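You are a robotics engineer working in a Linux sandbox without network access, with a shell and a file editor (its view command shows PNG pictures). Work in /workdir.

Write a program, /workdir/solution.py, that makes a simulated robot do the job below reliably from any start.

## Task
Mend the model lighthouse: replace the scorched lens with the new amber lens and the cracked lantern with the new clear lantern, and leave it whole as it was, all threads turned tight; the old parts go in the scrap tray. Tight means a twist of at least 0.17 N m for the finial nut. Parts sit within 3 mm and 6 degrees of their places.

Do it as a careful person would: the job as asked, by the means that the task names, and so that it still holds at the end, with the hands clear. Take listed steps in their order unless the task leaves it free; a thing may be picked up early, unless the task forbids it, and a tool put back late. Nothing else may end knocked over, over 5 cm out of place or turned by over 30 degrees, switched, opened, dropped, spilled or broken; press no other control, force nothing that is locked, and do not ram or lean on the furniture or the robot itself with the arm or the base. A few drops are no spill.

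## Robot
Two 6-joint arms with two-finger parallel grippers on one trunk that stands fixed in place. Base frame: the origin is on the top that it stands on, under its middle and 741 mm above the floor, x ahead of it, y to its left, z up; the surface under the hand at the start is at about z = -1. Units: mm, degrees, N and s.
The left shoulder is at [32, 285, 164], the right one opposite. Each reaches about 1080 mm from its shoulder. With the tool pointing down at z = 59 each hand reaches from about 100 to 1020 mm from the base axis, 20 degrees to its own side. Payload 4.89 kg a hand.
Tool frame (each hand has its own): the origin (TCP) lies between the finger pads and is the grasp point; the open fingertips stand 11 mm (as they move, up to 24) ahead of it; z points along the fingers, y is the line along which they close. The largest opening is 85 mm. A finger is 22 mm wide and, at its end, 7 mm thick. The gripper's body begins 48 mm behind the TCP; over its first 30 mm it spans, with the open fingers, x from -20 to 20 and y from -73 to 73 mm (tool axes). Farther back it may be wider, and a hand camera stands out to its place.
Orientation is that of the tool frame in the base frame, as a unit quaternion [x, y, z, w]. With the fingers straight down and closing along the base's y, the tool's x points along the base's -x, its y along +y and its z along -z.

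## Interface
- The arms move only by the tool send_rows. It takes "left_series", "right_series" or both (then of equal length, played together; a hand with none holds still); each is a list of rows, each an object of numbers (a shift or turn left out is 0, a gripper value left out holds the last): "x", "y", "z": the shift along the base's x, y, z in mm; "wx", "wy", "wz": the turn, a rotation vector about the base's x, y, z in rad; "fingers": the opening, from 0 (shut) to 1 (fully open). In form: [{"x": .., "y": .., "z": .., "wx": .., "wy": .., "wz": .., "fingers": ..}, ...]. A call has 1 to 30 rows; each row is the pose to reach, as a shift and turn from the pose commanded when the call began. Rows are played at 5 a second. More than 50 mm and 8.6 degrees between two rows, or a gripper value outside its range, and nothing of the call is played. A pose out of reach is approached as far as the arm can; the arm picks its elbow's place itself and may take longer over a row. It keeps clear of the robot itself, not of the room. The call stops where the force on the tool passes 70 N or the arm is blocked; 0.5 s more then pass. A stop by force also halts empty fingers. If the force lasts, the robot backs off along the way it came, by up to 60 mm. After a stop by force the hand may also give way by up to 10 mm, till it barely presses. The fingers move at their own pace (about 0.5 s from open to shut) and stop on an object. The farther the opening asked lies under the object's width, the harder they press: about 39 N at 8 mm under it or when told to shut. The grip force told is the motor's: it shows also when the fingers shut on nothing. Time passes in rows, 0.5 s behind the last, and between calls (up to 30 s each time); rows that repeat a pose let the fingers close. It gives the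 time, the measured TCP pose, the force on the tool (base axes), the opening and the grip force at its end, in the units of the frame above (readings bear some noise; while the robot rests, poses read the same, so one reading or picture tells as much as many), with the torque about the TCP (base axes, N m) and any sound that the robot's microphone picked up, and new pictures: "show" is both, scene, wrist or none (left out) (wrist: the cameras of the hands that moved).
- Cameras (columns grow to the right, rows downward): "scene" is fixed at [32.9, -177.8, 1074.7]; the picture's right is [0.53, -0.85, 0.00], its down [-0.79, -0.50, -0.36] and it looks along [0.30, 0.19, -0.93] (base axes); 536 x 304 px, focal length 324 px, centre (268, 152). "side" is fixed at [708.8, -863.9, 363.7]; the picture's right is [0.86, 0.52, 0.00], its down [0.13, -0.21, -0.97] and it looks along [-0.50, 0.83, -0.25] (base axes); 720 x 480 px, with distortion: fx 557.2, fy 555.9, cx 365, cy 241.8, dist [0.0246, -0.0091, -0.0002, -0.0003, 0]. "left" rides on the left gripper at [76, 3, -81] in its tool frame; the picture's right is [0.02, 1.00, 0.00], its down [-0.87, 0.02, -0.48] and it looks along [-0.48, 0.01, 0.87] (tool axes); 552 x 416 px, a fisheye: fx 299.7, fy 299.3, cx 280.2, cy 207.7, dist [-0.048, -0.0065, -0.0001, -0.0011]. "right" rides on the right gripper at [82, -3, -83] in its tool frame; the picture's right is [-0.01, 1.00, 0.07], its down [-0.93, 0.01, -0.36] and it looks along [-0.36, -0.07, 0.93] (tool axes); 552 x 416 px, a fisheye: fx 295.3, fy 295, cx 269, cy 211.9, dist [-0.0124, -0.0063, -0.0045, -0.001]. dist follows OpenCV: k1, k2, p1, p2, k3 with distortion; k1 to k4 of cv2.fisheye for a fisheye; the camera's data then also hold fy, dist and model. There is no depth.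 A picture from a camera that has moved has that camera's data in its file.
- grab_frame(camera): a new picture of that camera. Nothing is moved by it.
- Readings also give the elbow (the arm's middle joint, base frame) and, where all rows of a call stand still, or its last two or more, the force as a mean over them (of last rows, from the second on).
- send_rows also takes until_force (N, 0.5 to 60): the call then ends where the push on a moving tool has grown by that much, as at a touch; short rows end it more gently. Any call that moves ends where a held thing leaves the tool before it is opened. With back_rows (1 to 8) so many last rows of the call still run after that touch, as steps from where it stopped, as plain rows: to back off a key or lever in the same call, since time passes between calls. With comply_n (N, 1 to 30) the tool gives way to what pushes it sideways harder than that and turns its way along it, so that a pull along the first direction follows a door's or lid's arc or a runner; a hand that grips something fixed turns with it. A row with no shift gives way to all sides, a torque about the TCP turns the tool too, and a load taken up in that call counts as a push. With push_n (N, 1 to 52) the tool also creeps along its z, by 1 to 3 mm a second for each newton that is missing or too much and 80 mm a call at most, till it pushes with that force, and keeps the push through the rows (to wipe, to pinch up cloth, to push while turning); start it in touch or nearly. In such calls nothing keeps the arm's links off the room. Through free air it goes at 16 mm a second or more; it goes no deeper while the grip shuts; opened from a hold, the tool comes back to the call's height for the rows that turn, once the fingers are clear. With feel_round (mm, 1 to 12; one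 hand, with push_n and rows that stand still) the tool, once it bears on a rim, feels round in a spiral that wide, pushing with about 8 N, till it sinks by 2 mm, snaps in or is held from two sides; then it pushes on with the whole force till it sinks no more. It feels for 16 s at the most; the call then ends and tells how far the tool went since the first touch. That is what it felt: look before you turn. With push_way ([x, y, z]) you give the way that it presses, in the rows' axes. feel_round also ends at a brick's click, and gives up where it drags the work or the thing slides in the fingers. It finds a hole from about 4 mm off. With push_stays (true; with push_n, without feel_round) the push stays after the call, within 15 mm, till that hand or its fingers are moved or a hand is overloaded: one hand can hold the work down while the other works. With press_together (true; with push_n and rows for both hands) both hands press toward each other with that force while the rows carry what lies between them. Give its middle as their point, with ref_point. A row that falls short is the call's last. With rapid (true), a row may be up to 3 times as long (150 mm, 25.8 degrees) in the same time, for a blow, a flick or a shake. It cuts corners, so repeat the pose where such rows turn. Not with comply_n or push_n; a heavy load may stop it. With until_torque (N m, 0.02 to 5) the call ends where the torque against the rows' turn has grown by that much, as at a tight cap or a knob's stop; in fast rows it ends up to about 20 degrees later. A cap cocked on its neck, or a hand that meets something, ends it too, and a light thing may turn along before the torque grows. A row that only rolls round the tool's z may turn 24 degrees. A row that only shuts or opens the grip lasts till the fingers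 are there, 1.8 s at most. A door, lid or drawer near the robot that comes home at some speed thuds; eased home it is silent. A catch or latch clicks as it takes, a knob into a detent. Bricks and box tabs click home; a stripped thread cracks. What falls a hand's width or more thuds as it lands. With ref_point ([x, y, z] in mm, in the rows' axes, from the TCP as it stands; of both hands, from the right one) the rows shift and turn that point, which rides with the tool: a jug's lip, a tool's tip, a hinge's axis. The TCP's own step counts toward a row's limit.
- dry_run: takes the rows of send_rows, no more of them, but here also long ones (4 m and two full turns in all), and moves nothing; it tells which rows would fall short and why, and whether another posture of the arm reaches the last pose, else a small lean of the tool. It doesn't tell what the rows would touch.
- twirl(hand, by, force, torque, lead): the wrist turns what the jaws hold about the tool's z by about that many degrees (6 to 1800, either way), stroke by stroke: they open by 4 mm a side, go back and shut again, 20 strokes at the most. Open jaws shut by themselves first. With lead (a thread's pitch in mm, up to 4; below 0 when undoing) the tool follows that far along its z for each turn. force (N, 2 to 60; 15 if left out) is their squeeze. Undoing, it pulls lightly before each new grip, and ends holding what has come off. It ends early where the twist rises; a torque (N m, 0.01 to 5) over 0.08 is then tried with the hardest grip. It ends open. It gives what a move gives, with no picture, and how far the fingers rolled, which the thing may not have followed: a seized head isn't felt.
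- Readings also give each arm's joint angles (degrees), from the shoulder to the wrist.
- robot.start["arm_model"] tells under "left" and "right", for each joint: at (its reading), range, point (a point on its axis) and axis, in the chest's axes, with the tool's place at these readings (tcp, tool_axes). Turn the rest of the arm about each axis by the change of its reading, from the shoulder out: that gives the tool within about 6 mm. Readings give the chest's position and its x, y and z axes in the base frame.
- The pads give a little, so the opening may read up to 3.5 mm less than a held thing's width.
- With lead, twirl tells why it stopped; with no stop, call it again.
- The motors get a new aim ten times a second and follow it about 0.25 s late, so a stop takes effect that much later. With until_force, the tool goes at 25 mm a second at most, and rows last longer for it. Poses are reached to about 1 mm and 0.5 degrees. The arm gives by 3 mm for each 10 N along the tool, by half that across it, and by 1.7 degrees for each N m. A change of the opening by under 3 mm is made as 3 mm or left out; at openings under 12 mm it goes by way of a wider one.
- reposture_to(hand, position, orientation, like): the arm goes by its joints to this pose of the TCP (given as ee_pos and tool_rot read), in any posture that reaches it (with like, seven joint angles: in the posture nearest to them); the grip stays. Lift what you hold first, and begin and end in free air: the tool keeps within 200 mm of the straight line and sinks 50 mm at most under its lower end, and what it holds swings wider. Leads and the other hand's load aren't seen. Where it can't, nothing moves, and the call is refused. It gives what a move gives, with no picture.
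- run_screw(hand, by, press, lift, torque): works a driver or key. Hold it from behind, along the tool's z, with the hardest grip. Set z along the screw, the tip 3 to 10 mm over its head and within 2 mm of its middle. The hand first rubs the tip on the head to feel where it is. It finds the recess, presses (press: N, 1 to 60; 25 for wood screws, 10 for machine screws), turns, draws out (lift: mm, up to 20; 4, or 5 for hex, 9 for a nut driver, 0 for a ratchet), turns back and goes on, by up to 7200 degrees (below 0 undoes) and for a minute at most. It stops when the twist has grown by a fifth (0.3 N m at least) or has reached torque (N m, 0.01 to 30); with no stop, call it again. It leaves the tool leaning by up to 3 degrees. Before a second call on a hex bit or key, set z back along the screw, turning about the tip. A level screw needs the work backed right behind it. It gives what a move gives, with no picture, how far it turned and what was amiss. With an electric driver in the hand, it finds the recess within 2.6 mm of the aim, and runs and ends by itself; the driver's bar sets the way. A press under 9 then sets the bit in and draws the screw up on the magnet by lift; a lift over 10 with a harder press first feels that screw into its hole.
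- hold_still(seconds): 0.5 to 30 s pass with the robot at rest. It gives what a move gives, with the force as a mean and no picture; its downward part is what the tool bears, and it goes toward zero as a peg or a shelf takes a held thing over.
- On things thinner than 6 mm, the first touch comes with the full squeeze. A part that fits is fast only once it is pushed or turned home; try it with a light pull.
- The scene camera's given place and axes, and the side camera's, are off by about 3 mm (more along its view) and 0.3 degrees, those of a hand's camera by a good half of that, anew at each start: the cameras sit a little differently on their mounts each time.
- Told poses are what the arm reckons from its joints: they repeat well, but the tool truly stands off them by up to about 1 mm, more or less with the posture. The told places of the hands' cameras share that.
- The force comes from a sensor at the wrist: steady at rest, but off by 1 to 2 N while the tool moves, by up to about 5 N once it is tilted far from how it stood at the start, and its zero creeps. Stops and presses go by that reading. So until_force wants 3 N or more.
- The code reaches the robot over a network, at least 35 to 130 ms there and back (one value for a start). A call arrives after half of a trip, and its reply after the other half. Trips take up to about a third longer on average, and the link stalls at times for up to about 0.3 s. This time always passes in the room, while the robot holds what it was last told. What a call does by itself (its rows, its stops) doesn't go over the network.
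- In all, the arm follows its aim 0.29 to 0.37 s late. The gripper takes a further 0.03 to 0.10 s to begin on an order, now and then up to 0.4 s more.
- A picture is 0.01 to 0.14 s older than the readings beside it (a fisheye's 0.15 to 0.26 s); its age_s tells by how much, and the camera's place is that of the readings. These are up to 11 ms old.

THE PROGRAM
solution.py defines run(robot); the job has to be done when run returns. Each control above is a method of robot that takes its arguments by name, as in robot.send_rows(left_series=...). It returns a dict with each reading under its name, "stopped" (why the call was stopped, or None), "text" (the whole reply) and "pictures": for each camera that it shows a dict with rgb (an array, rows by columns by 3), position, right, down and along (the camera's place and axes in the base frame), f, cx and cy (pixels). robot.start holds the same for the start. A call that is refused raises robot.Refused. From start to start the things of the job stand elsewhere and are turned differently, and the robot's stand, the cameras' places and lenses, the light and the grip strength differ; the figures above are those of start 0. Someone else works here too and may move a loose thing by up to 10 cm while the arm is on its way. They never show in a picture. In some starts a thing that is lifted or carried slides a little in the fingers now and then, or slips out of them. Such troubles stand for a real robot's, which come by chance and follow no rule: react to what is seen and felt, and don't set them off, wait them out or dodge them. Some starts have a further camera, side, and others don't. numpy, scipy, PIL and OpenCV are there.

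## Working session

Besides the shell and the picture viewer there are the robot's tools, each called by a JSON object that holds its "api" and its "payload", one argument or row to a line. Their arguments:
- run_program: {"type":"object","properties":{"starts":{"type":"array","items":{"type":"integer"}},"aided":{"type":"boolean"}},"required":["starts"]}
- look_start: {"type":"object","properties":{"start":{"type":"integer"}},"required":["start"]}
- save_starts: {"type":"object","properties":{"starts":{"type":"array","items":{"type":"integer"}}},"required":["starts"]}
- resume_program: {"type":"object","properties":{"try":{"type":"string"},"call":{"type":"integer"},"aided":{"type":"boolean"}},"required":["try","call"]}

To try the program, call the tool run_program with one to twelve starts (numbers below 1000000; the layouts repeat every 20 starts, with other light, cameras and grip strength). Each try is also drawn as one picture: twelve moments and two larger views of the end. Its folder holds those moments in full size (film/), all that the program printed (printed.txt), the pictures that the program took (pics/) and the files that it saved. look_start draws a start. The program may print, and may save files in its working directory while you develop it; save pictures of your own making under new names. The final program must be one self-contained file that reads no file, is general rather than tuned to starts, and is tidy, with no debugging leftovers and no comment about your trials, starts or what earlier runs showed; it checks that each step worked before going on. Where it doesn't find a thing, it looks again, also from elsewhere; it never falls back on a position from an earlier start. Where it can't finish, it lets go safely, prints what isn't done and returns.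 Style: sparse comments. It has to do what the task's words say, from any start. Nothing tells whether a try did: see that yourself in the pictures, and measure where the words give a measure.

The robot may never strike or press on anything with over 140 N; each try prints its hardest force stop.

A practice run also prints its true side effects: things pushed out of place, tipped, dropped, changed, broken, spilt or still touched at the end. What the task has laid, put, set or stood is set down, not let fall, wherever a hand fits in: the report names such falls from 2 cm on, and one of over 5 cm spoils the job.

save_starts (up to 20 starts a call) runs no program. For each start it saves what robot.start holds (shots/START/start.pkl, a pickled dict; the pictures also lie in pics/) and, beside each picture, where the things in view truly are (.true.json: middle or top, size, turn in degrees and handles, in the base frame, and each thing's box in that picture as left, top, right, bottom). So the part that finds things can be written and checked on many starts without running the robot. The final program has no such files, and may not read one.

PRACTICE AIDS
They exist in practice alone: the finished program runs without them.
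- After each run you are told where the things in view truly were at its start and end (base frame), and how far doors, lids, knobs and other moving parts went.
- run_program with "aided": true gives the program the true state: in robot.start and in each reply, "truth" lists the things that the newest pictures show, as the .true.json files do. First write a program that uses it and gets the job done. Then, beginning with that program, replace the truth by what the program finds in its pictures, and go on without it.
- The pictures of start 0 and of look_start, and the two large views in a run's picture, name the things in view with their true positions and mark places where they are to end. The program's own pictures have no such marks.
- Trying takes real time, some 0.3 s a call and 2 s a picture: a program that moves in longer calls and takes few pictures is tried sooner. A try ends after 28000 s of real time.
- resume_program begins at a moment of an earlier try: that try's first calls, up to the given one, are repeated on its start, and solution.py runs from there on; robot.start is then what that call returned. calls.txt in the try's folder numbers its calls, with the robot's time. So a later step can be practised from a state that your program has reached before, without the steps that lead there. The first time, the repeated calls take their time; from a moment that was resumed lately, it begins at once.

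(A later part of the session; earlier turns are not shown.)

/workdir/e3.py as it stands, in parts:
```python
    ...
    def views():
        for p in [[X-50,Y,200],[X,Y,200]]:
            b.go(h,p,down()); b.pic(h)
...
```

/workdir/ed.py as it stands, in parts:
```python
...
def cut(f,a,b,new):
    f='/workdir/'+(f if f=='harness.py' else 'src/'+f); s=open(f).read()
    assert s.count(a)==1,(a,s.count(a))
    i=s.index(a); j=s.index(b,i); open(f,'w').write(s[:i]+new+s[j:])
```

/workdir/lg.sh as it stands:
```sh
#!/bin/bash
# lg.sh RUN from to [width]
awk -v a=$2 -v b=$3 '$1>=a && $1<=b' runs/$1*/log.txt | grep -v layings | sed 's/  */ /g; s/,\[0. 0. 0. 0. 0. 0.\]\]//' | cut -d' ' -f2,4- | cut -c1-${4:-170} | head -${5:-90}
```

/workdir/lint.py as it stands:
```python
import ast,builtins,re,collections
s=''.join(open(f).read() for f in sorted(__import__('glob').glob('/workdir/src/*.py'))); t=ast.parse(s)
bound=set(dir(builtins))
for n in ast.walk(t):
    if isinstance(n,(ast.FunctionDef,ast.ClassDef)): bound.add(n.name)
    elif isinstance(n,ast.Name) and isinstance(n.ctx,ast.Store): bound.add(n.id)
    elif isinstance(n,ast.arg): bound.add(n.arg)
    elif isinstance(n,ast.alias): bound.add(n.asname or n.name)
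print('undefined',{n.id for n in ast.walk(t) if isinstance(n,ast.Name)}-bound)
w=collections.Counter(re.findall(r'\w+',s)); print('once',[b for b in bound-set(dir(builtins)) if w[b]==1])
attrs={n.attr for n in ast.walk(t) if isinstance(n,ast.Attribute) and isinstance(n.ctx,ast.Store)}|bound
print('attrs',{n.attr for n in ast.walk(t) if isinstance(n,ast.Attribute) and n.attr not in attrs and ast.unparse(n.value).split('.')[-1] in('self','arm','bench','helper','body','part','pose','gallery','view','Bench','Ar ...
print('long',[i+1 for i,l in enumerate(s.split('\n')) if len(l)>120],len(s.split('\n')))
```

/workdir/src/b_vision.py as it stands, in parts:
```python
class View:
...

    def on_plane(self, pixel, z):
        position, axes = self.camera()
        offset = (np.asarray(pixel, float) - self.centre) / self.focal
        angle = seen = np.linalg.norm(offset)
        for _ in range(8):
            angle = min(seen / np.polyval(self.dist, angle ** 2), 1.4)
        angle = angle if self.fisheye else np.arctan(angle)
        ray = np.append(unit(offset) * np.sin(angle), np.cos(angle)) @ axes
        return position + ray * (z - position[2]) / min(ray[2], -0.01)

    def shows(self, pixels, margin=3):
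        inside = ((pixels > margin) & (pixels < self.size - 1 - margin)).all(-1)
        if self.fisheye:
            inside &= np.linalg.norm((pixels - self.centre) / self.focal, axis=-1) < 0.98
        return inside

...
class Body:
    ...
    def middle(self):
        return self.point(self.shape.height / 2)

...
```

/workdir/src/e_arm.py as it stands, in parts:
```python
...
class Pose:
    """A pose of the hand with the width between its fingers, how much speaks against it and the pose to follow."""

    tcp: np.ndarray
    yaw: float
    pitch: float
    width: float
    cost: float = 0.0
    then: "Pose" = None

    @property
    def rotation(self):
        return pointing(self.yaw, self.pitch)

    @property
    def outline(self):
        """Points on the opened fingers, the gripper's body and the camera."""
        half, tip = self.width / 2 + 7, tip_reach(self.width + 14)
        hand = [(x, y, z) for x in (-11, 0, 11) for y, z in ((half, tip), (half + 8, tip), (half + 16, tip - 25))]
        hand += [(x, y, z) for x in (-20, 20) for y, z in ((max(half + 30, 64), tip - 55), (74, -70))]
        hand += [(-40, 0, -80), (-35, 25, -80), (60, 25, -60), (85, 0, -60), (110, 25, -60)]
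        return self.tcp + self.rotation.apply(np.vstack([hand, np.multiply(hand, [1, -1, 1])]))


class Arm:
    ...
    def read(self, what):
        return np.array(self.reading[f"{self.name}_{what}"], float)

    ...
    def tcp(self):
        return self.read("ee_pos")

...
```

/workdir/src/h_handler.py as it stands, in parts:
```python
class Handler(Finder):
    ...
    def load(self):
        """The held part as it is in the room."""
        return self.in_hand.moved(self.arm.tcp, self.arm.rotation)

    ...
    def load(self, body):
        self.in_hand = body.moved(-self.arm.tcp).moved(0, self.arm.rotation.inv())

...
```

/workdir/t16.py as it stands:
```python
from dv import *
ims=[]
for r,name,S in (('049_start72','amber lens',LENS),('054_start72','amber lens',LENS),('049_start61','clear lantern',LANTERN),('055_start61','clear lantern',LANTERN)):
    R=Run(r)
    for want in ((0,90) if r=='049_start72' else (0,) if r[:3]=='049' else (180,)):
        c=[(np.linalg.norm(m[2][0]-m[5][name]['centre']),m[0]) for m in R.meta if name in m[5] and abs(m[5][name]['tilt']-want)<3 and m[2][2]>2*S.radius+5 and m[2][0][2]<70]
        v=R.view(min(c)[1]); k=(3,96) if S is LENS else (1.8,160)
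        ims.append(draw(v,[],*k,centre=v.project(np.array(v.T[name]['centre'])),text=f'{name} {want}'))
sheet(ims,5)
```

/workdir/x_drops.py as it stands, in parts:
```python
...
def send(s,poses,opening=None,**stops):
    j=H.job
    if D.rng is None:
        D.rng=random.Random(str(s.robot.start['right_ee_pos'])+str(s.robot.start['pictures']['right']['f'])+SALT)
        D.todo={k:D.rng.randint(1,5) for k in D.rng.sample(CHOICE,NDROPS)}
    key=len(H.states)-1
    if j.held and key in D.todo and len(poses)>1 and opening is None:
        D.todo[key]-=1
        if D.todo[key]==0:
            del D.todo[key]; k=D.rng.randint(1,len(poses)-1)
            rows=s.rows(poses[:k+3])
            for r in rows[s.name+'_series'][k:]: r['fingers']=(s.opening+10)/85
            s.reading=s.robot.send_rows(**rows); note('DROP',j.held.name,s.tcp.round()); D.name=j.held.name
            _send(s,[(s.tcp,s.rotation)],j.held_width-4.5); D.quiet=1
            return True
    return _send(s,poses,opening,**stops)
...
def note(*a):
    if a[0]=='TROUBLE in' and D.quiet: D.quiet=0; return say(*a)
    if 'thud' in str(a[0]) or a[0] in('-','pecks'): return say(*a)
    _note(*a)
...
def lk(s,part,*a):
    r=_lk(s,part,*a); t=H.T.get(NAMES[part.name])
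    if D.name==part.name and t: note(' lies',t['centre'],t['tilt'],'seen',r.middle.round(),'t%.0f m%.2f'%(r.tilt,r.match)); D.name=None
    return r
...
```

View /workdir/v/m.png

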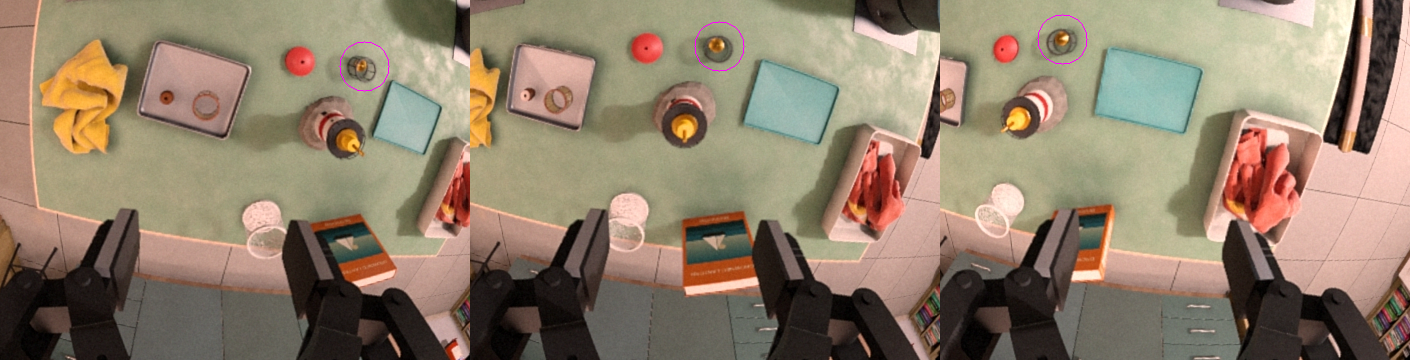

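```bash
cd /workdir && sed -i "s/ and m\[2\]\[2\]>2\*S.radius+5 and m\[2\]\[0\]\[2\]<70\]/ and m[2][2]>2*S.radius+5]/; s/('049_start61','clear lantern'/('049_start70','clear lantern'/" t16.py && sed -i "s/^        v=R.view(min/        if not c: print('none',r); continue\n        v=R.view(min/" t16.py && python3 t16.py
```

```text
(no output)
```

View /workdir/v/m.png

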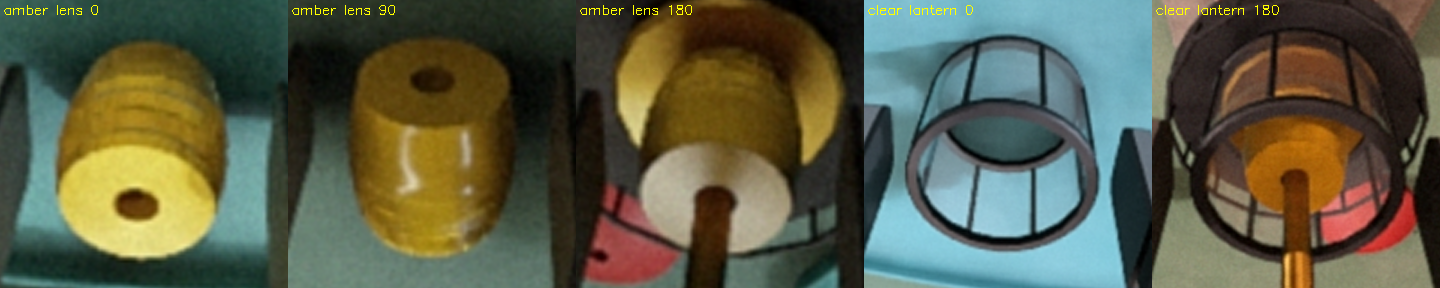

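```bash
cd /workdir && python3 - <<'E'
from ed import *
cut('b_vision.py','    def on_plane','    def shows','')
E
sed -n 593p solution.py | cut -c1-60; sed -i 's/"""A pose of the hand with the width between its fingers, how much speaks against it and the pose to follow."""/"""A pose of the hand, with the width it grips, how much speaks against it and the pose to follow."""/' src/e_arm.py; python3 lint.py; cat src/*.py | awk 'length>120'
sed -i "s/^SALT=.*/SALT='c'; NDROPS=8; CHOICE=[1,2,3,4,5,6,7,8]/" x_drops.py && python3 - <<'E'
s=open('/workdir/x_drops.py').read()
s=s.replace("note('DROP',j.held.name,s.tcp.round())","note('DROP',j.held.name.split()[-1],'z%.0f'%s.tcp[2])")
s=s.replace("note(' lies',t['centre'],t['tilt'],'seen',r.middle.round(),'t%.0f m%.2f'%(r.tilt,r.match))","H.notes[-1]+=' -> %d,%d,%d t%d'%(*t['centre'],t['tilt'])")
s=s.replace("a[0] in('-','pecks')","a[0] in('-','pecks','+','+H')")
open('/workdir/x_drops.py','w').write(s)
E
./mk.sh dev x_drops.py
```

```text
        return count > 0 and self.send([(self.tcp + by * (k 
undefined set()
once ['run']
attrs {'setter'}
long [583] 1612
        return count > 0 and self.send([(self.tcp + by * (k + 1) / count, self.rotation) for k in range(count)], **stops)
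```

{"api": "run_program", "payload": {
  "starts": [74,75,76,77,80,83],
  "aided": true
}}

```text
start 74: the program ran to its end; ended at 1174 s after 966 calls; force stops 0; side effects: none; picture: runs/056_start74/film.png
truly, at the start (base frame, mm): lighthouse tower middle [339.0, 92.0, 68.0], turned -80.0 degrees; amber lens middle [281.0, 314.0, 6.0], turned -127.0 degrees; clear lantern middle [285.0, 237.0, 12.0], turned 105.0 degrees; lantern roof middle [338.0, 91.0, 125.0], turned -80.0 degrees; finial nut middle [338.0, 91.0, 147.0], turned -80.0 degrees; cracked lantern middle [338.0, 91.0, 98.0], turned -80.0 degrees; scrap tray top [265.0, -112.0, -6.0], turned -52.0 degrees; washing-up liquid middle [586.0, -159.0, 103.0], turned -12.0 degrees; book middle [547.0, 263.0, 113.0], turned -57.0 degrees; red t-shirt middle [382.0, 519.0, 31.0], its own corners (two of the hem, then the upper outer ends) [[376.0, 592.0, -4.0], [399.0, 508.0, -4.0], [280.0, 494.0, -5.0], [459.0, 579.0, -5.0]], the middle of its top edge [317.0, 440.0, -2.0], 16% lying open; shirt basket middle [373.0, 522.0, 19.0], turned -175.0 degrees
truly, at the end (base frame, mm): lighthouse tower middle [341.0, 93.0, 68.0], turned -81.0 degrees; amber lens middle [340.0, 92.0, 99.0], turned -116.0 degrees; clear lantern middle [339.0, 92.0, 98.0], turned 105.0 degrees; lantern roof middle [340.0, 92.0, 125.0], turned 178.0 degrees; finial nut middle [340.0, 92.0, 146.0], turned -159.0 degrees; scorched lens middle [257.0, -68.0, 6.0], turned 76.0 degrees; cracked lantern middle [294.0, -129.0, 12.0], turned -79.0 degrees; scrap tray top [265.0, -112.0, -6.0], turned -52.0 degrees
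The lighthouse is mended.
[132] DROP nut z231 -> 333,4,0 t141
[281] DROP roof z175
[339] DROP lantern z61 -> 293,-129,12 t0
[408] DROP lens z230 -> 281,26,2 t0
[486] DROP lens z188 -> 345,113,101 t14
[620] DROP lantern z131
[630] slid clear lantern [-0.5  -0.03 11.78] tilt 0.2 m0.58
[659] DROP roof z231 -> 412,32,0 t180
[809] DROP nut z58 -> 392,-32,2 t0
cpu 61

start 75: the program ran to its end; ended at 941 s after 736 calls; force stops 0; side effects: none; picture: runs/056_start75/film.png
truly, at the start (base frame, mm): lighthouse tower middle [187.0, 42.0, 78.0], turned -68.0 degrees; amber lens middle [303.0, 280.0, 13.0], turned 21.0 degrees; clear lantern middle [338.0, 180.0, 19.0], turned 147.0 degrees; lantern roof middle [187.0, 41.0, 138.0], turned -68.0 degrees; finial nut middle [187.0, 41.0, 160.0], turned -68.0 degrees; cracked lantern middle [187.0, 41.0, 109.0], turned -68.0 degrees; scrap tray top [429.0, -172.0, 0.0], turned -84.0 degrees; cleaner bottle middle [650.0, -67.0, 122.0], turned 147.0 degrees; scrap tray middle [429.0, -172.0, 9.0], turned -84.0 degrees; red t-shirt middle [430.0, 495.0, 37.0], its own corners (two of the hem, then the upper outer ends) [[423.0, 569.0, 2.0], [447.0, 485.0, 2.0], [328.0, 470.0, 1.0], [506.0, 557.0, 1.0]], the middle of its top edge [366.0, 416.0, 5.0], 16% lying open; shirt basket middle [420.0, 498.0, 25.0], turned -174.0 degrees; spares tray middle [330.0, 241.0, 2.0], turned -78.0 degrees
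truly, at the end (base frame, mm): lighthouse tower middle [182.0, 42.0, 78.0], turned -48.0 degrees; amber lens middle [303.0, 280.0, 13.0], turned 21.0 degrees; clear lantern middle [338.0, 180.0, 19.0], turned 147.0 degrees; lantern roof middle [182.0, 40.0, 138.0], turned -49.0 degrees; finial nut middle [182.0, 41.0, 165.0], turned -21.0 degrees; cracked lantern middle [182.0, 40.0, 109.0], turned -48.0 degrees; scrap tray top [429.0, -172.0, 0.0], turned -84.0 degrees
Stopped: the nut does not come loose. Not done: take off the finial nut; take off the roof; put the cracked lantern in the scrap tray; put the scorched lens in the scrap tray; fit the amber lens; fit the clear lantern; put the roof back; screw the finial nut tight; check that the cracked lantern is in the tray; check that the scorched lens is in the tray.
[145] DROP nut z201
[215] -H g57 49 49 40 40 48 45 39 32 41 42 37 29 46 60 49 37 22 29 50 47
[227] TROUBLE in loosen : the nut does not come loose
[298] -H g57 53 50 41 39 49 45 40 30 40 48 38 27 42 56 51 39 18 27 53 51
[310] TROUBLE in loosen : the nut does not come loose
[385] -H g56 38 52 48 38 44 51 44 39 33 43 44 37 33 53 61 48 36 24 36 53
[397] TROUBLE in loosen : the nut does not come loose
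[471] -H g56 25 45 52 40 37 44 45 41 36 37 42 40 27 38 57 55 41 26 24 46
[483] TROUBLE in loosen : the nut does not come loose
[554] -H g57 23 43 55 42 35 45 48 41 38 35 40 43 31 26 55 60 43 29 25 42
[556] cling 1.7
[568] TROUBLE in loosen : the nut does not come loose
[641] -H g57 23 33 49 47 40 39 48 43 39 30 41 42 37 28 44 60 48 36 22 29
[653] TROUBLE in loosen : the nut does not come loose
[723] -H g57 27 25 45 50 39 37 45 44 38 35 35 46 39 26 37 61 53 41 28 24
[735] TROUBLE in loosen : the nut does not come loose
cpu 10

start 76: the program ran to its end; ended at 922 s after 716 calls; force stops 0; side effects: none; picture: runs/056_start76/film.png
truly, at the start (base frame, mm): lighthouse tower middle [344.0, -37.0, 73.0], turned -86.0 degrees; amber lens middle [330.0, 251.0, 8.0], turned 169.0 degrees; clear lantern middle [309.0, 189.0, 14.0], turned 180.0 degrees; lantern roof middle [343.0, -37.0, 133.0], turned -86.0 degrees; finial nut middle [343.0, -37.0, 155.0], turned -86.0 degrees; cracked lantern middle [343.0, -37.0, 104.0], turned -86.0 degrees; scrap tray top [265.0, -241.0, -4.0], turned -108.0 degrees; book middle [534.0, 118.0, 92.0], turned -143.0 degrees; red t-shirt middle [469.0, 437.0, 33.0], its own corners (two of the hem, then the upper outer ends) [[478.0, 510.0, -3.0], [484.0, 423.0, -3.0], [365.0, 433.0, -3.0], [557.0, 482.0, -3.0]], the middle of its top edge [391.0, 374.0, 0.0], 16% lying open; shirt basket middle [461.0, 442.0, 21.0], turned 174.0 degrees; spares tray middle [311.0, 208.0, -3.0], turned -98.0 degrees
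truly, at the end (base frame, mm): lighthouse tower middle [348.0, -33.0, 73.0], turned 164.0 degrees; amber lens middle [330.0, 251.0, 8.0], turned 169.0 degrees; clear lantern middle [309.0, 189.0, 14.0], turned 180.0 degrees; lantern roof middle [348.0, -33.0, 133.0], turned 162.0 degrees; finial nut middle [348.0, -32.0, 162.0], turned 2.0 degrees; cracked lantern middle [348.0, -32.0, 104.0], turned 164.0 degrees; scrap tray top [265.0, -241.0, -4.0], turned -108.0 degrees
Stopped: the nut does not come loose. Not done: take off the finial nut; take off the roof; put the cracked lantern in the scrap tray; put the scorched lens in the scrap tray; fit the amber lens; fit the clear lantern; put the roof back; screw the finial nut tight; check that the cracked lantern is in the tray; check that the scorched lens is in the tray.
[137] DROP nut z196
[210] -H g68 88 127 147 143 123 106 107 145 149 135 127 119 137 135 113 124 143 129 114 131
[222] TROUBLE in loosen : the nut does not come loose
[297] -H g67 123 125 130 139 132 131 120 133 133 121 120 140 156 137 122 107 127 142 138 128
[309] TROUBLE in loosen : the nut does not come loose
[377] -H g67 113 114 105 123 146 125 111 133 126 134 128 126 118 134 111 104 130 141 136 116
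[389] TROUBLE in loosen : the nut does not come loose
[461] -H g68 122 130 121 127 135 127 116 124 146 140 124 104 112 136 142 132 124 137 137 131
[473] TROUBLE in loosen : the nut does not come loose
[544] -H g68 103 112 137 142 129 127 138 135 134 120 124 146 131 114 129 149 148 129 105 113
[556] TROUBLE in loosen : the nut does not come loose
[624] -H g67 103 140 151 140 121 106 122 144 138 124 130 141 131 134 111 134 136 126 117 138
[636] TROUBLE in loosen : the nut does not come loose
[703] -H g68 107 119 133 129 123 122 132 143 142 125 110 129 137 132 129 125 140 130 126 120
[715] TROUBLE in loosen : the nut does not come loose
cpu 10

start 77: the program ran to its end; ended at 1350 s after 1100 calls; force stops 0; side effects: none; picture: runs/056_start77/film.png
truly, at the start (base frame, mm): lighthouse tower middle [364.0, -20.0, 76.0], turned -120.0 degrees; amber lens middle [283.0, 243.0, 10.0], turned -117.0 degrees; clear lantern middle [291.0, 150.0, 16.0], turned 7.0 degrees; lantern roof middle [363.0, -20.0, 137.0], turned -120.0 degrees; finial nut middle [363.0, -20.0, 160.0], turned -120.0 degrees; cracked lantern middle [363.0, -20.0, 108.0], turned -120.0 degrees; scrap tray top [296.0, -253.0, -3.0], turned -103.0 degrees; polishing cloth middle [391.0, -466.0, 11.0], its own corners [[470.0, -483.0, -6.0], [484.0, -408.0, 6.0], [282.0, -470.0, -6.0], [368.0, -582.0, -6.0]], 29% lying open; red t-shirt middle [390.0, 456.0, 34.0], its own corners (two of the hem, then the upper outer ends) [[388.0, 530.0, -1.0], [407.0, 444.0, -1.0], [287.0, 436.0, -2.0], [470.0, 512.0, -2.0]], the middle of its top edge [322.0, 380.0, 1.0], 16% lying open; spares tray middle [276.0, 211.0, -1.0], turned -88.0 degrees; shirt basket middle [381.0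, 459.0, 22.0], turned -178.0 degrees
truly, at the end (base frame, mm): lighthouse tower middle [372.0, -31.0, 76.0], turned -161.0 degrees; amber lens middle [372.0, -30.0, 109.0], turned -137.0 degrees; clear lantern middle [372.0, -31.0, 108.0], turned -6.0 degrees; lantern roof middle [371.0, -30.0, 137.0], turned -36.0 degrees; finial nut middle [372.0, -31.0, 160.0], turned 137.0 degrees; scorched lens middle [306.0, -304.0, 10.0], turned -134.0 degrees; cracked lantern middle [318.0, -220.0, 21.0], turned 179.0 degrees; scrap tray top [296.0, -253.0, -3.0], turned -103.0 degrees
The lighthouse is mended.
[121] DROP nut z235 -> 415,85,7 t45
[218] DROP roof z67 -> 462,-109,4 t0
[284] DROP lantern z235 -> 421,-66,17 t90
[392] DROP lens z236 -> 300,-274,10 t0
[452] TROUBLE in pick_up : the amber lens has moved
[496] DROP lens z195
[571] DROP lantern z213 -> 487,-17,12 t180
[716] DROP roof z189 -> 430,-48,4 t177
[884] DROP nut z233 -> 501,108,4 t141
cpu 67

start 80: the program ran to its end; ended at 1054 s after 749 calls; force stops 0; side effects: none; picture: runs/056_start80/film.png
truly, at the start (base frame, mm): lighthouse tower middle [178.0, -48.0, 77.0], turned -122.0 degrees; amber lens middle [208.0, 191.0, 15.0], turned 10.0 degrees; clear lantern middle [226.0, 132.0, 21.0], turned 160.0 degrees; lantern roof middle [177.0, -48.0, 135.0], turned -122.0 degrees; finial nut middle [177.0, -48.0, 156.0], turned -122.0 degrees; cracked lantern middle [177.0, -48.0, 107.0], turned -122.0 degrees; scrap tray top [297.0, -332.0, 3.0], turned -87.0 degrees; book middle [433.0, 56.0, 99.0], turned -73.0 degrees
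truly, at the end (base frame, mm): lighthouse tower middle [176.0, -45.0, 77.0], turned -115.0 degrees; amber lens middle [208.0, 191.0, 15.0], turned 10.0 degrees; clear lantern middle [226.0, 132.0, 21.0], turned 160.0 degrees; lantern roof middle [176.0, -45.0, 135.0], turned -113.0 degrees; finial nut middle [176.0, -45.0, 162.0], turned 61.0 degrees; cracked lantern middle [176.0, -44.0, 107.0], turned -114.0 degrees; scrap tray top [297.0, -332.0, 3.0], turned -87.0 degrees; book middle [433.0, 56.0, 99.0], turned -73.0 degrees
Stopped: the nut does not come loose. Not done: take off the finial nut; take off the roof; put the cracked lantern in the scrap tray; put the scorched lens in the scrap tray; fit the amber lens; fit the clear lantern; put the roof back; screw the finial nut tight; check that the cracked lantern is in the tray; check that the scorched lens is in the tray.
[162] DROP nut z197
[239] -H g56 46 41 30 18 17 37 40 30 27 35 34 30 25 26 33 29 19 28 44 40
[251] TROUBLE in loosen : the nut does not come loose
[319] -H g56 42 45 32 20 13 34 38 32 27 33 36 30 24 21 34 30 18 25 38 39
[331] TROUBLE in loosen : the nut does not come loose
[400] -H g56 38 44 35 23 14 27 42 35 29 31 38 32 28 24 30 33 23 24 40 45
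[412] TROUBLE in loosen : the nut does not come loose
[481] -H g56 33 47 39 25 14 23 39 36 28 31 37 34 27 23 29 34 24 21 37 46
[493] TROUBLE in loosen : the nut does not come loose
[569] -H g56 31 45 41 27 15 18 40 38 31 30 37 36 30 22 29 38 29 19 31 42
[581] TROUBLE in loosen : the nut does not come loose
[650] -H g56 33 39 42 31 16 21 38 39 30 29 36 35 30 22 27 37 31 20 31 47
[662] TROUBLE in loosen : the nut does not come loose
[736] -H g56 26 42 42 32 19 14 36 40 33 27 35 34 32 24 26 34 31 18 25 45
[748] TROUBLE in loosen : the nut does not come loose
cpu 10

start 83: the program ran to its end; ended at 1834 s after 1261 calls; force stops 0; side effects: lh finial on the floor; picture: runs/056_start83/film.png
truly, at the start (base frame, mm): lighthouse tower middle [177.0, -85.0, 78.0], turned -128.0 degrees; amber lens middle [195.0, 238.0, 13.0], turned -17.0 degrees; clear lantern middle [220.0, 128.0, 18.0], turned -27.0 degrees; lantern roof middle [176.0, -85.0, 137.0], turned -128.0 degrees; finial nut middle [176.0, -85.0, 159.0], turned -128.0 degrees; cracked lantern middle [176.0, -85.0, 109.0], turned -128.0 degrees; scrap tray top [220.0, -284.0, 0.0], turned -73.0 degrees; pen pot middle [482.0, -456.0, 45.0], turned 121.0 degrees; water jug middle [468.0, -110.0, 101.0], turned -166.0 degrees
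truly, at the end (base frame, mm): lighthouse tower middle [177.0, -86.0, 78.0], turned -126.0 degrees; amber lens middle [176.0, -86.0, 110.0], turned -73.0 degrees; clear lantern middle [176.0, -86.0, 109.0], turned -27.0 degrees; lantern roof middle [176.0, -85.0, 137.0], turned -146.0 degrees; finial nut middle [-1959.0, -775.0, -731.0], turned 86.0 degrees; scorched lens middle [226.0, -233.0, 12.0], turned 161.0 degrees; cracked lantern middle [244.0, -310.0, 19.0], turned -149.0 degrees; scrap tray top [221.0, -285.0, 0.0], turned -73.0 degrees; scrap tray middle [221.0, -285.0, 9.0], turned -73.0 degrees; water jug middle [468.0, -110.0, 101.0], turned -166.0 degrees; spares tray middle [212.0, 185.0, 2.0], turned -84.0 degrees
Stopped: the finial nut is not to be found. Not done: screw the finial nut tight; check that the cracked lantern is in the tray; check that the scorched lens is in the tray.
[148] DROP nut z239 -> 272,-4,9 t90
[245] slid roof [ 0.03 -0.04 -3.34] tilt 0.2 m0.92
[246] DROP roof z41 -> 308,-56,6 t0
[314] DROP lantern z214 -> 238,-297,19 t0
[385] DROP lens z82 -> 391,-211,8 t90
[497] DROP lens z252 -> 185,208,12 t90
[641] DROP lantern z180
[709] DROP roof z60 -> 304,-57,6 t0
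[795] DROP nut z201 -> -1959,-775,-731 t90
[867] TROUBLE in find : the finial nut is not to be found
[928] TROUBLE in find : the finial nut is not to be found
[996] TROUBLE in find : the finial nut is not to be found
[1059] TROUBLE in find : the finial nut is not to be found
[1123] TROUBLE in find : the finial nut is not to be found
[1187] TROUBLE in find : the finial nut is not to be found
[1261] TROUBLE in find : the finial nut is not to be found
cpu 201
```

```bash
cd /workdir
./lg.sh 056_start76 130 185 150 300 | grep -v "slide\|coloured\|fit \[\|spot_tower\|travel" | sed 's/finial nut//; s/ j7 / /' | cut -c1-130 | head -75
```

```text
130 > r 1 [343.9, -37.3, 180.9] -168.0 F [-0.4, 0.3, -0.1] Tz 0.0 w 24.8 g 67.4 
131 > r 1 [343.9, -37.3, 182.7] -168.0 F [-0.8, -0.3, -0.5] Tz 0.0 w 24.8 g 67.7 
132 > r 1 [344.1, -37.2, 183.4] -168.0 F [-0.9, 0.0, -0.9] Tz -0.01 w 24.8 g 68.1 
133 > r 1 [343.9, -37.3, 183.9] -168.0 F [-0.4, -0.1, -0.9] Tz -0.02 w 24.8 g 68.3 
133 <- comes_free True
135 fit_height B([343.91 -37.31 153.9 ] s0.973 t0.0 m0.85)
135 lift_off  B([343.91 -37.31 153.9 ] s0.973 t0.0 m0.85) 
135 note_load  B([343.91 -37.31 153.9 ] s0.973 t0.0 m0.85) 
136 load B([343.96 -37.46 153.9 ] s0.973 t0.0 m0.84) mid [343.96 -37.46 165.82] in hand [-0.03 0.23 30. ] @136 [344.0, -37.0, 166.
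137 > r 3 [343.9, -37.3, 196.1] -168.0 F [0.1, 0.5, 1.0] Tz -0.01 w 34.8 g 0.0 
137 !! DROP nut z196
138 > r 1 [343.9, -37.3, 196.1] -168.0 F [0.0, 0.5, 0.8] Tz -0.01 w 19.6 g 0.0 
138 TROUBLE in lift_off : the  did not come off the rod
138 recover 
138 withdraw 
140 > r 6 [343.7, -37.5, 250.2] -168.0 F [-0.2, 1.0, 1.0] Tz -0.01 w 19.6 g 0.2 
140 park  
140 employ . 
140 take  
140 unscrew 
140 reach_for_nut 
140 see_nut 
140 find_tower 60 {'opening': np.float64(40.43303918400507)}
141 > r 2 [344.2, -37.3, 215.9] -153.3 F [0.2, 0.7, 0.6] Tz 0.0 w 40.8 g 0.1 
143 <- find_tower V143
143 tower B([344.45 -37.6 84.62] s0.973 t0.0 m0.65) table -5.9 mount [-0.26 0.63 -2.25 -0.3 -0.08 0.15] lighthouse tower@143 [344.
143 fit_height B([344.45 -37.59 150.78] s0.973 t0.0 m0.85)
143 <- see_nut [V143,6.97]
143 lower_round  [344.45 -37.6 179.38] 
144 > r 10 {'until_force': 5} [344.1, -37.3, 179.2] -153.4 F [-0.5, 0.6, 0.6] Tz 0.0 w 40.8 g 0.1 
146 <- reach_for_nut 6.97
146 loosen 6.97 
146 wrench 6.97 -1 . 
146 grip_nut 6.97 -1 
147 > r 14 [343.6, -36.9, 178.9] 168.6 F [-0.2, 1.1, 1.0] Tz -0.01 w 40.8 g 0.0 
149 > r 1 [344.3, -37.5, 179.8] 168.0 F [-0.6, 0.9, 1.0] Tz -0.01 w 40.8 g 0.1 
149 shut_on  24.43 
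150 > r 1 [344.1, -37.2, 180.0] 168.1 F [-2.0, 1.9, 1.4] Tz 0.01 w 24.8 g 67.4 
150 <- grip_nut [1.00,-0.01]
151 > r 3 [344.2, -37.2, 180.0] 168.1 F [-8.0, -0.7, 23.7] Tz 0.0 w 24.8 g 67.8 
152 > r 1 [344.1, -37.2, 179.9] 168.1 F [-7.1, -3.9, 31.1] Tz 0.01 w 24.8 g 67.5 
153 > r 1 [345.0, -37.5, 179.8] 164.3 F [-6.5, -2.4, 30.5] Tz -0.63 w 24.8 g 67.5 
154 > r 1 [346.3, -36.4, 179.9] 159.5 F [0.8, 0.5, 27.6] Tz -0.84 w 24.8 g 68.3 
155 > r 1 [346.6, -36.1, 179.9] 154.8 F [-0.8, 0.0, 28.1] Tz -0.88 w 24.8 g 68.0 
156 > r 1 [345.9, -36.2, 179.9] 149.8 F [-1.2, 1.8, 27.6] Tz -0.8 w 24.8 g 67.8 
157 > r 1 [346.5, -36.6, 179.8] 144.6 F [-1.6, -0.7, 29.1] Tz -0.8 w 24.8 g 68.3 
158 > r 1 [346.6, -36.2, 179.8] 139.5 F [-1.8, 0.1, 28.5] Tz -0.82 w 24.8 g 68.6 
159 > r 1 [345.8, -36.0, 179.8] 134.8 F [-2.8, 0.8, 28.8] Tz -0.83 w 24.8 g 67.8 
160 > r 1 [346.1, -36.1, 179.7] 129.9 F [-3.0, 0.9, 28.6] Tz -0.76 w 24.8 g 67.5 
161 > r 1 [346.5, -36.0, 179.7] 124.7 F [0.8, -0.8, 28.2] Tz -0.78 w 24.8 g 67.8 
162 > r 1 [345.9, -35.9, 179.7] 119.8 F [-2.8, 1.4, 28.4] Tz -0.8 w 24.8 g 68.3 
163 > r 3 [345.5, -36.1, 179.6] 118.8 F [0.1, 4.0, 6.3] Tz -0.24 w 24.8 g 67.3 
164 > r 1 [345.1, -36.2, 179.7] 118.5 F [0.4, 4.4, 3.8] Tz -0.12 w 24.8 g 67.6 
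164 <- wrench [0.59,0.80,0.84,0.76,0.76,0.78,0.79,0.72,0.74,0.76]
164 - g68 59 80 84 76 76 78 79 72 74 76
164 wrench_steadied -1 . 
164 steady_tower 
164 withdraw 
165 let_go B([345.1 -36.2 151.1] s0.973 t0.0 m0.00) 
166 > r 1 [345.2, -36.1, 179.6] 118.5 F [-0.7, 0.1, 0.1] Tz -0.01 w 36.4 g 0.1 
166 clings B([345.1 -36.2 151.1] s0.973 t0.0 m0.00) 0 
168 fit_height B([345.13 -36.21 151.1 ] s0.973 t0.0 m0.81)
168 fit_height B([339.17 -37.1 156.64] s0.973 t0.0 m0.19)
168 fit_height B([351.03 -35.3 154.21] s0.973 t0.0 m0.12)
168 <- clings False
169 > r 8 [344.0, -37.6, 248.2] 118.5 F [0.0, 0.3, 0.5] Tz -0.01 w 36.4 g 0.1 
170 > r 3 [343.8, -37.7, 329.9] 118.5 F [0.5, 0.3, 0.3] Tz 0.0 w 36.4 g 0.1 
171 > r 11 [380.4, -240.0, 500.1] 7.6 F [0.4, 0.0, 1.2] Tz 0.0 w 36.4 g 0.0 
172 > l 10 [381.1, 239.0, 499.6] 8.3 F [-0.3, -0.2, 0.0] Tz 0.01 w 85.2 g 0.1 
174 > l 12 [325.6, 22.3, 330.0] -38.0 F [0.1, -0.2, 0.2] Tz 0.06 w 85.2 g 0.0 
175 > l 6 [325.7, 21.1, 127.9] -37.9 F [0.2, -0.9, 0.0] Tz 0.07 w 85.2 g 0.1 
176 > l 13 {'until_force': 6} [343.1, -30.8, 95.2] -29.5 F [0.4, -0.3, -0.4] Tz 0.02 w 85.2 g 0.1 
178 > l 1 [343.2, -30.7, 95.7] -29.5 F [1.8, -3.4, -0.5] Tz -0.15 w 68.0 g 29.6 
178 reach_for_nut 
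178 see_nut 
```

```bash
cd /workdir && cat > tw.py <<'E'
import pickle,sys,glob,numpy as np
for r in sys.argv[1:]:
  for d in sorted(glob.glob(f'runs/{r}*')):
    last=None; out=[]
    for v in pickle.load(open(d+'/views.pkl','rb')):
        t=v[5].get('lighthouse tower')
        if t:
            x=np.r_[t['centre'][:2],t['yaw']]
            if last is not None and (np.abs(x-last[1])>[2,2,5]).any(): out.append(f'{last[0]}-{v[0]}: {x-last[1]}')
            last=v[0],x
    print(d,*out)
E
python3 tw.py 056_start77 056_start74 056_start83 048
```

```text
runs/056_start77 1026-1034: [ 4. -4. -7.] 1034-1043: [-3.  2. -7.] 1051-1059: [-2.  3. -5.] 1059-1067: [  9.  -5. -14.] 1067-1086: [ 0. -8. -8.]
runs/056_start74
runs/056_start83
runs/048_start60
runs/048_start62
runs/048_start63
runs/048_start64
runs/048_start65
runs/048_start66
runs/048_start67
runs/048_start69
runs/048_start78 487-505: [  1.  -1. -12.]
runs/048_start79 482-491: [0. 0. 6.]
```

```bash
cd /workdir && ./lg.sh 056_start77 1005 1062 250 900 | grep "load B\|push_n\|<- peck\|<- spin\|fit_height\|> r 1 .* g [3-9][0-9]\|> r 1[2-5]" | sed 's/finial nut//g; s/ j7 / /; s/mid \[[^]]*\]//; s/{[^}]*}//' | grep -v "m0.[0-3]" | cut -c1-150 | head -48; python3 -c "
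import pickle
for v in pickle.load(open('runs/056_start77/views.pkl','rb')):
    if 1010<v[0]<1070: print(v[0],v[2][0][:2],v[5]['finial nut']['centre'],end='; ')"
```

```text
1215.3 l 29  [363.8, -19.6, 180.3] -168.1 F [-1.3, 0.4, 6.3] Tz -0.03 w 25.3 g 88.0 
1234.6 l 29  [365.7, -21.4, 180.2] -168.0 F [4.9, -4.4, 10.4] Tz -0.03 w 25.3 g 87.3 
1255.4 l 28  [362.6, -20.4, 178.4] -167.9 F [-5.5, 1.6, 10.8] Tz -0.04 w 25.3 g 87.2 
1272.7 l 29  [362.8, -20.5, 177.3] -167.8 F [-4.9, 0.3, 10.7] Tz -0.05 w 25.3 g 88.1 
1292.4 l 28  [362.4, -19.0, 177.1] -168.0 F [-5.7, 5.6, 11.5] Tz -0.04 w 25.3 g 87.7 
1011 [366.6 -21.2] [367.0, -20.0, 172.0]; 1014 [366.7 -21.1] [367.0, -21.0, 174.0]; 1019 [363.6 -19.3] [363.0, -19.0, 165.0]; 1026 [363.8 -19.6] [363.0, -19.0, 164.0]; 1034 [366.2 -21.8] [367.0, -23.0, 163.0]; 1043 [362.2 -20.2] [364.0, -21.0, 162.0]; 1051 [362.8 -20.5] [364.0, -21.0, 161.0]; 1059 [362.1 -18.5] [362.0, -18.0, 160.0]; 1067 [366.9 -20.2] [371.0, -22.0, 160.0]; 
```

```bash
cd /workdir && awk '$1>=1024 && $1<=1049' runs/056_start77/log.txt | grep "> l" | sed 's/  */ /g; s/{[^}]*}//' | cut -d' ' -f1,5- | cut -c1-90; grep "tower B" runs/056_start77/log.txt | awk '$1>980 && $1<1030' | sed 's/  */ /g' | cut -c1-160
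```

```text
1024 1 [363.8, -19.6, 180.3] j7 -168.2 F [0.6, -0.5, 0.3] Tz -0.06 w 37.6 g 0.1 
1027 15 [363.1, -19.3, 176.3] j7 168.4 F [0.7, -0.1, 0.1] Tz -0.06 w 38.1 g 0.0 
1028 1 [363.5, -20.3, 179.9] j7 168.3 F [0.7, 0.2, 0.2] Tz -0.07 w 37.6 g 0.1 
1030 1 [363.6, -20.1, 180.2] j7 168.3 F [0.4, 0.7, 1.2] Tz -0.06 w 24.9 g 87.5 
1031 29  [365.7, -21.4, 180.2] j7 -168.0 F [4.9, -4.4, 10.4] Tz -0.03 w 25.3 g 87.3 
1032 1 [366.2, -21.8, 180.0] j7 -168.0 F [0.2, 0.0, 0.8] Tz -0.07 w 38.1 g 0.8 
1035 1 [361.5, -18.5, 175.0] j7 -168.2 F [0.7, -0.5, 1.0] Tz -0.06 w 37.6 g 0.1 
1036 15 [361.5, -17.9, 178.4] j7 168.0 F [0.6, -0.5, 0.3] Tz -0.06 w 38.1 g 0.0 
1038 1 [363.7, -19.4, 178.2] j7 167.9 F [0.4, 0.1, 0.4] Tz -0.06 w 38.1 g 0.1 
1039 1 [364.5, -19.0, 178.5] j7 167.9 F [2.4, 1.9, 0.8] Tz -0.05 w 25.3 g 88.0 
1040 28  [362.6, -20.4, 178.4] j7 -167.9 F [-5.5, 1.6, 10.8] Tz -0.04 w 25.3 g 87.2 
1041 1 [362.4, -19.9, 177.5] j7 -167.9 F [0.7, 0.1, -0.3] Tz -0.07 w 36.7 g 0.0 
1044 15 [364.1, -19.8, 174.0] j7 168.3 F [0.6, 0.6, 0.7] Tz -0.06 w 36.7 g 0.1 
1045 1 [363.2, -20.2, 178.1] j7 168.2 F [0.6, -1.0, -0.4] Tz -0.06 w 36.7 g 0.0 
1047 1 [363.4, -20.0, 178.1] j7 168.2 F [0.9, -0.1, 0.2] Tz -0.07 w 25.3 g 87.5 
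1048 29  [362.8, -20.5, 177.3] j7 -167.8 F [-4.9, 0.3, 10.7] Tz -0.05 w 25.3 g 88.1 
1049 1 [362.8, -20.5, 177.3] j7 -167.9 F [0.1, -0.6, 0.9] Tz -0.06 w 38.1 g 0.5 
 999 1184.4 tower B([363.81 -19.85 86.01] s0.998 t0.0 m0.58) table -6.8 mount [-2.41 0.35 -0.12 -0.05 0.06 -0.01] lighthouse tower@999 [364.0, -20.0, 76.0] z[-7
```

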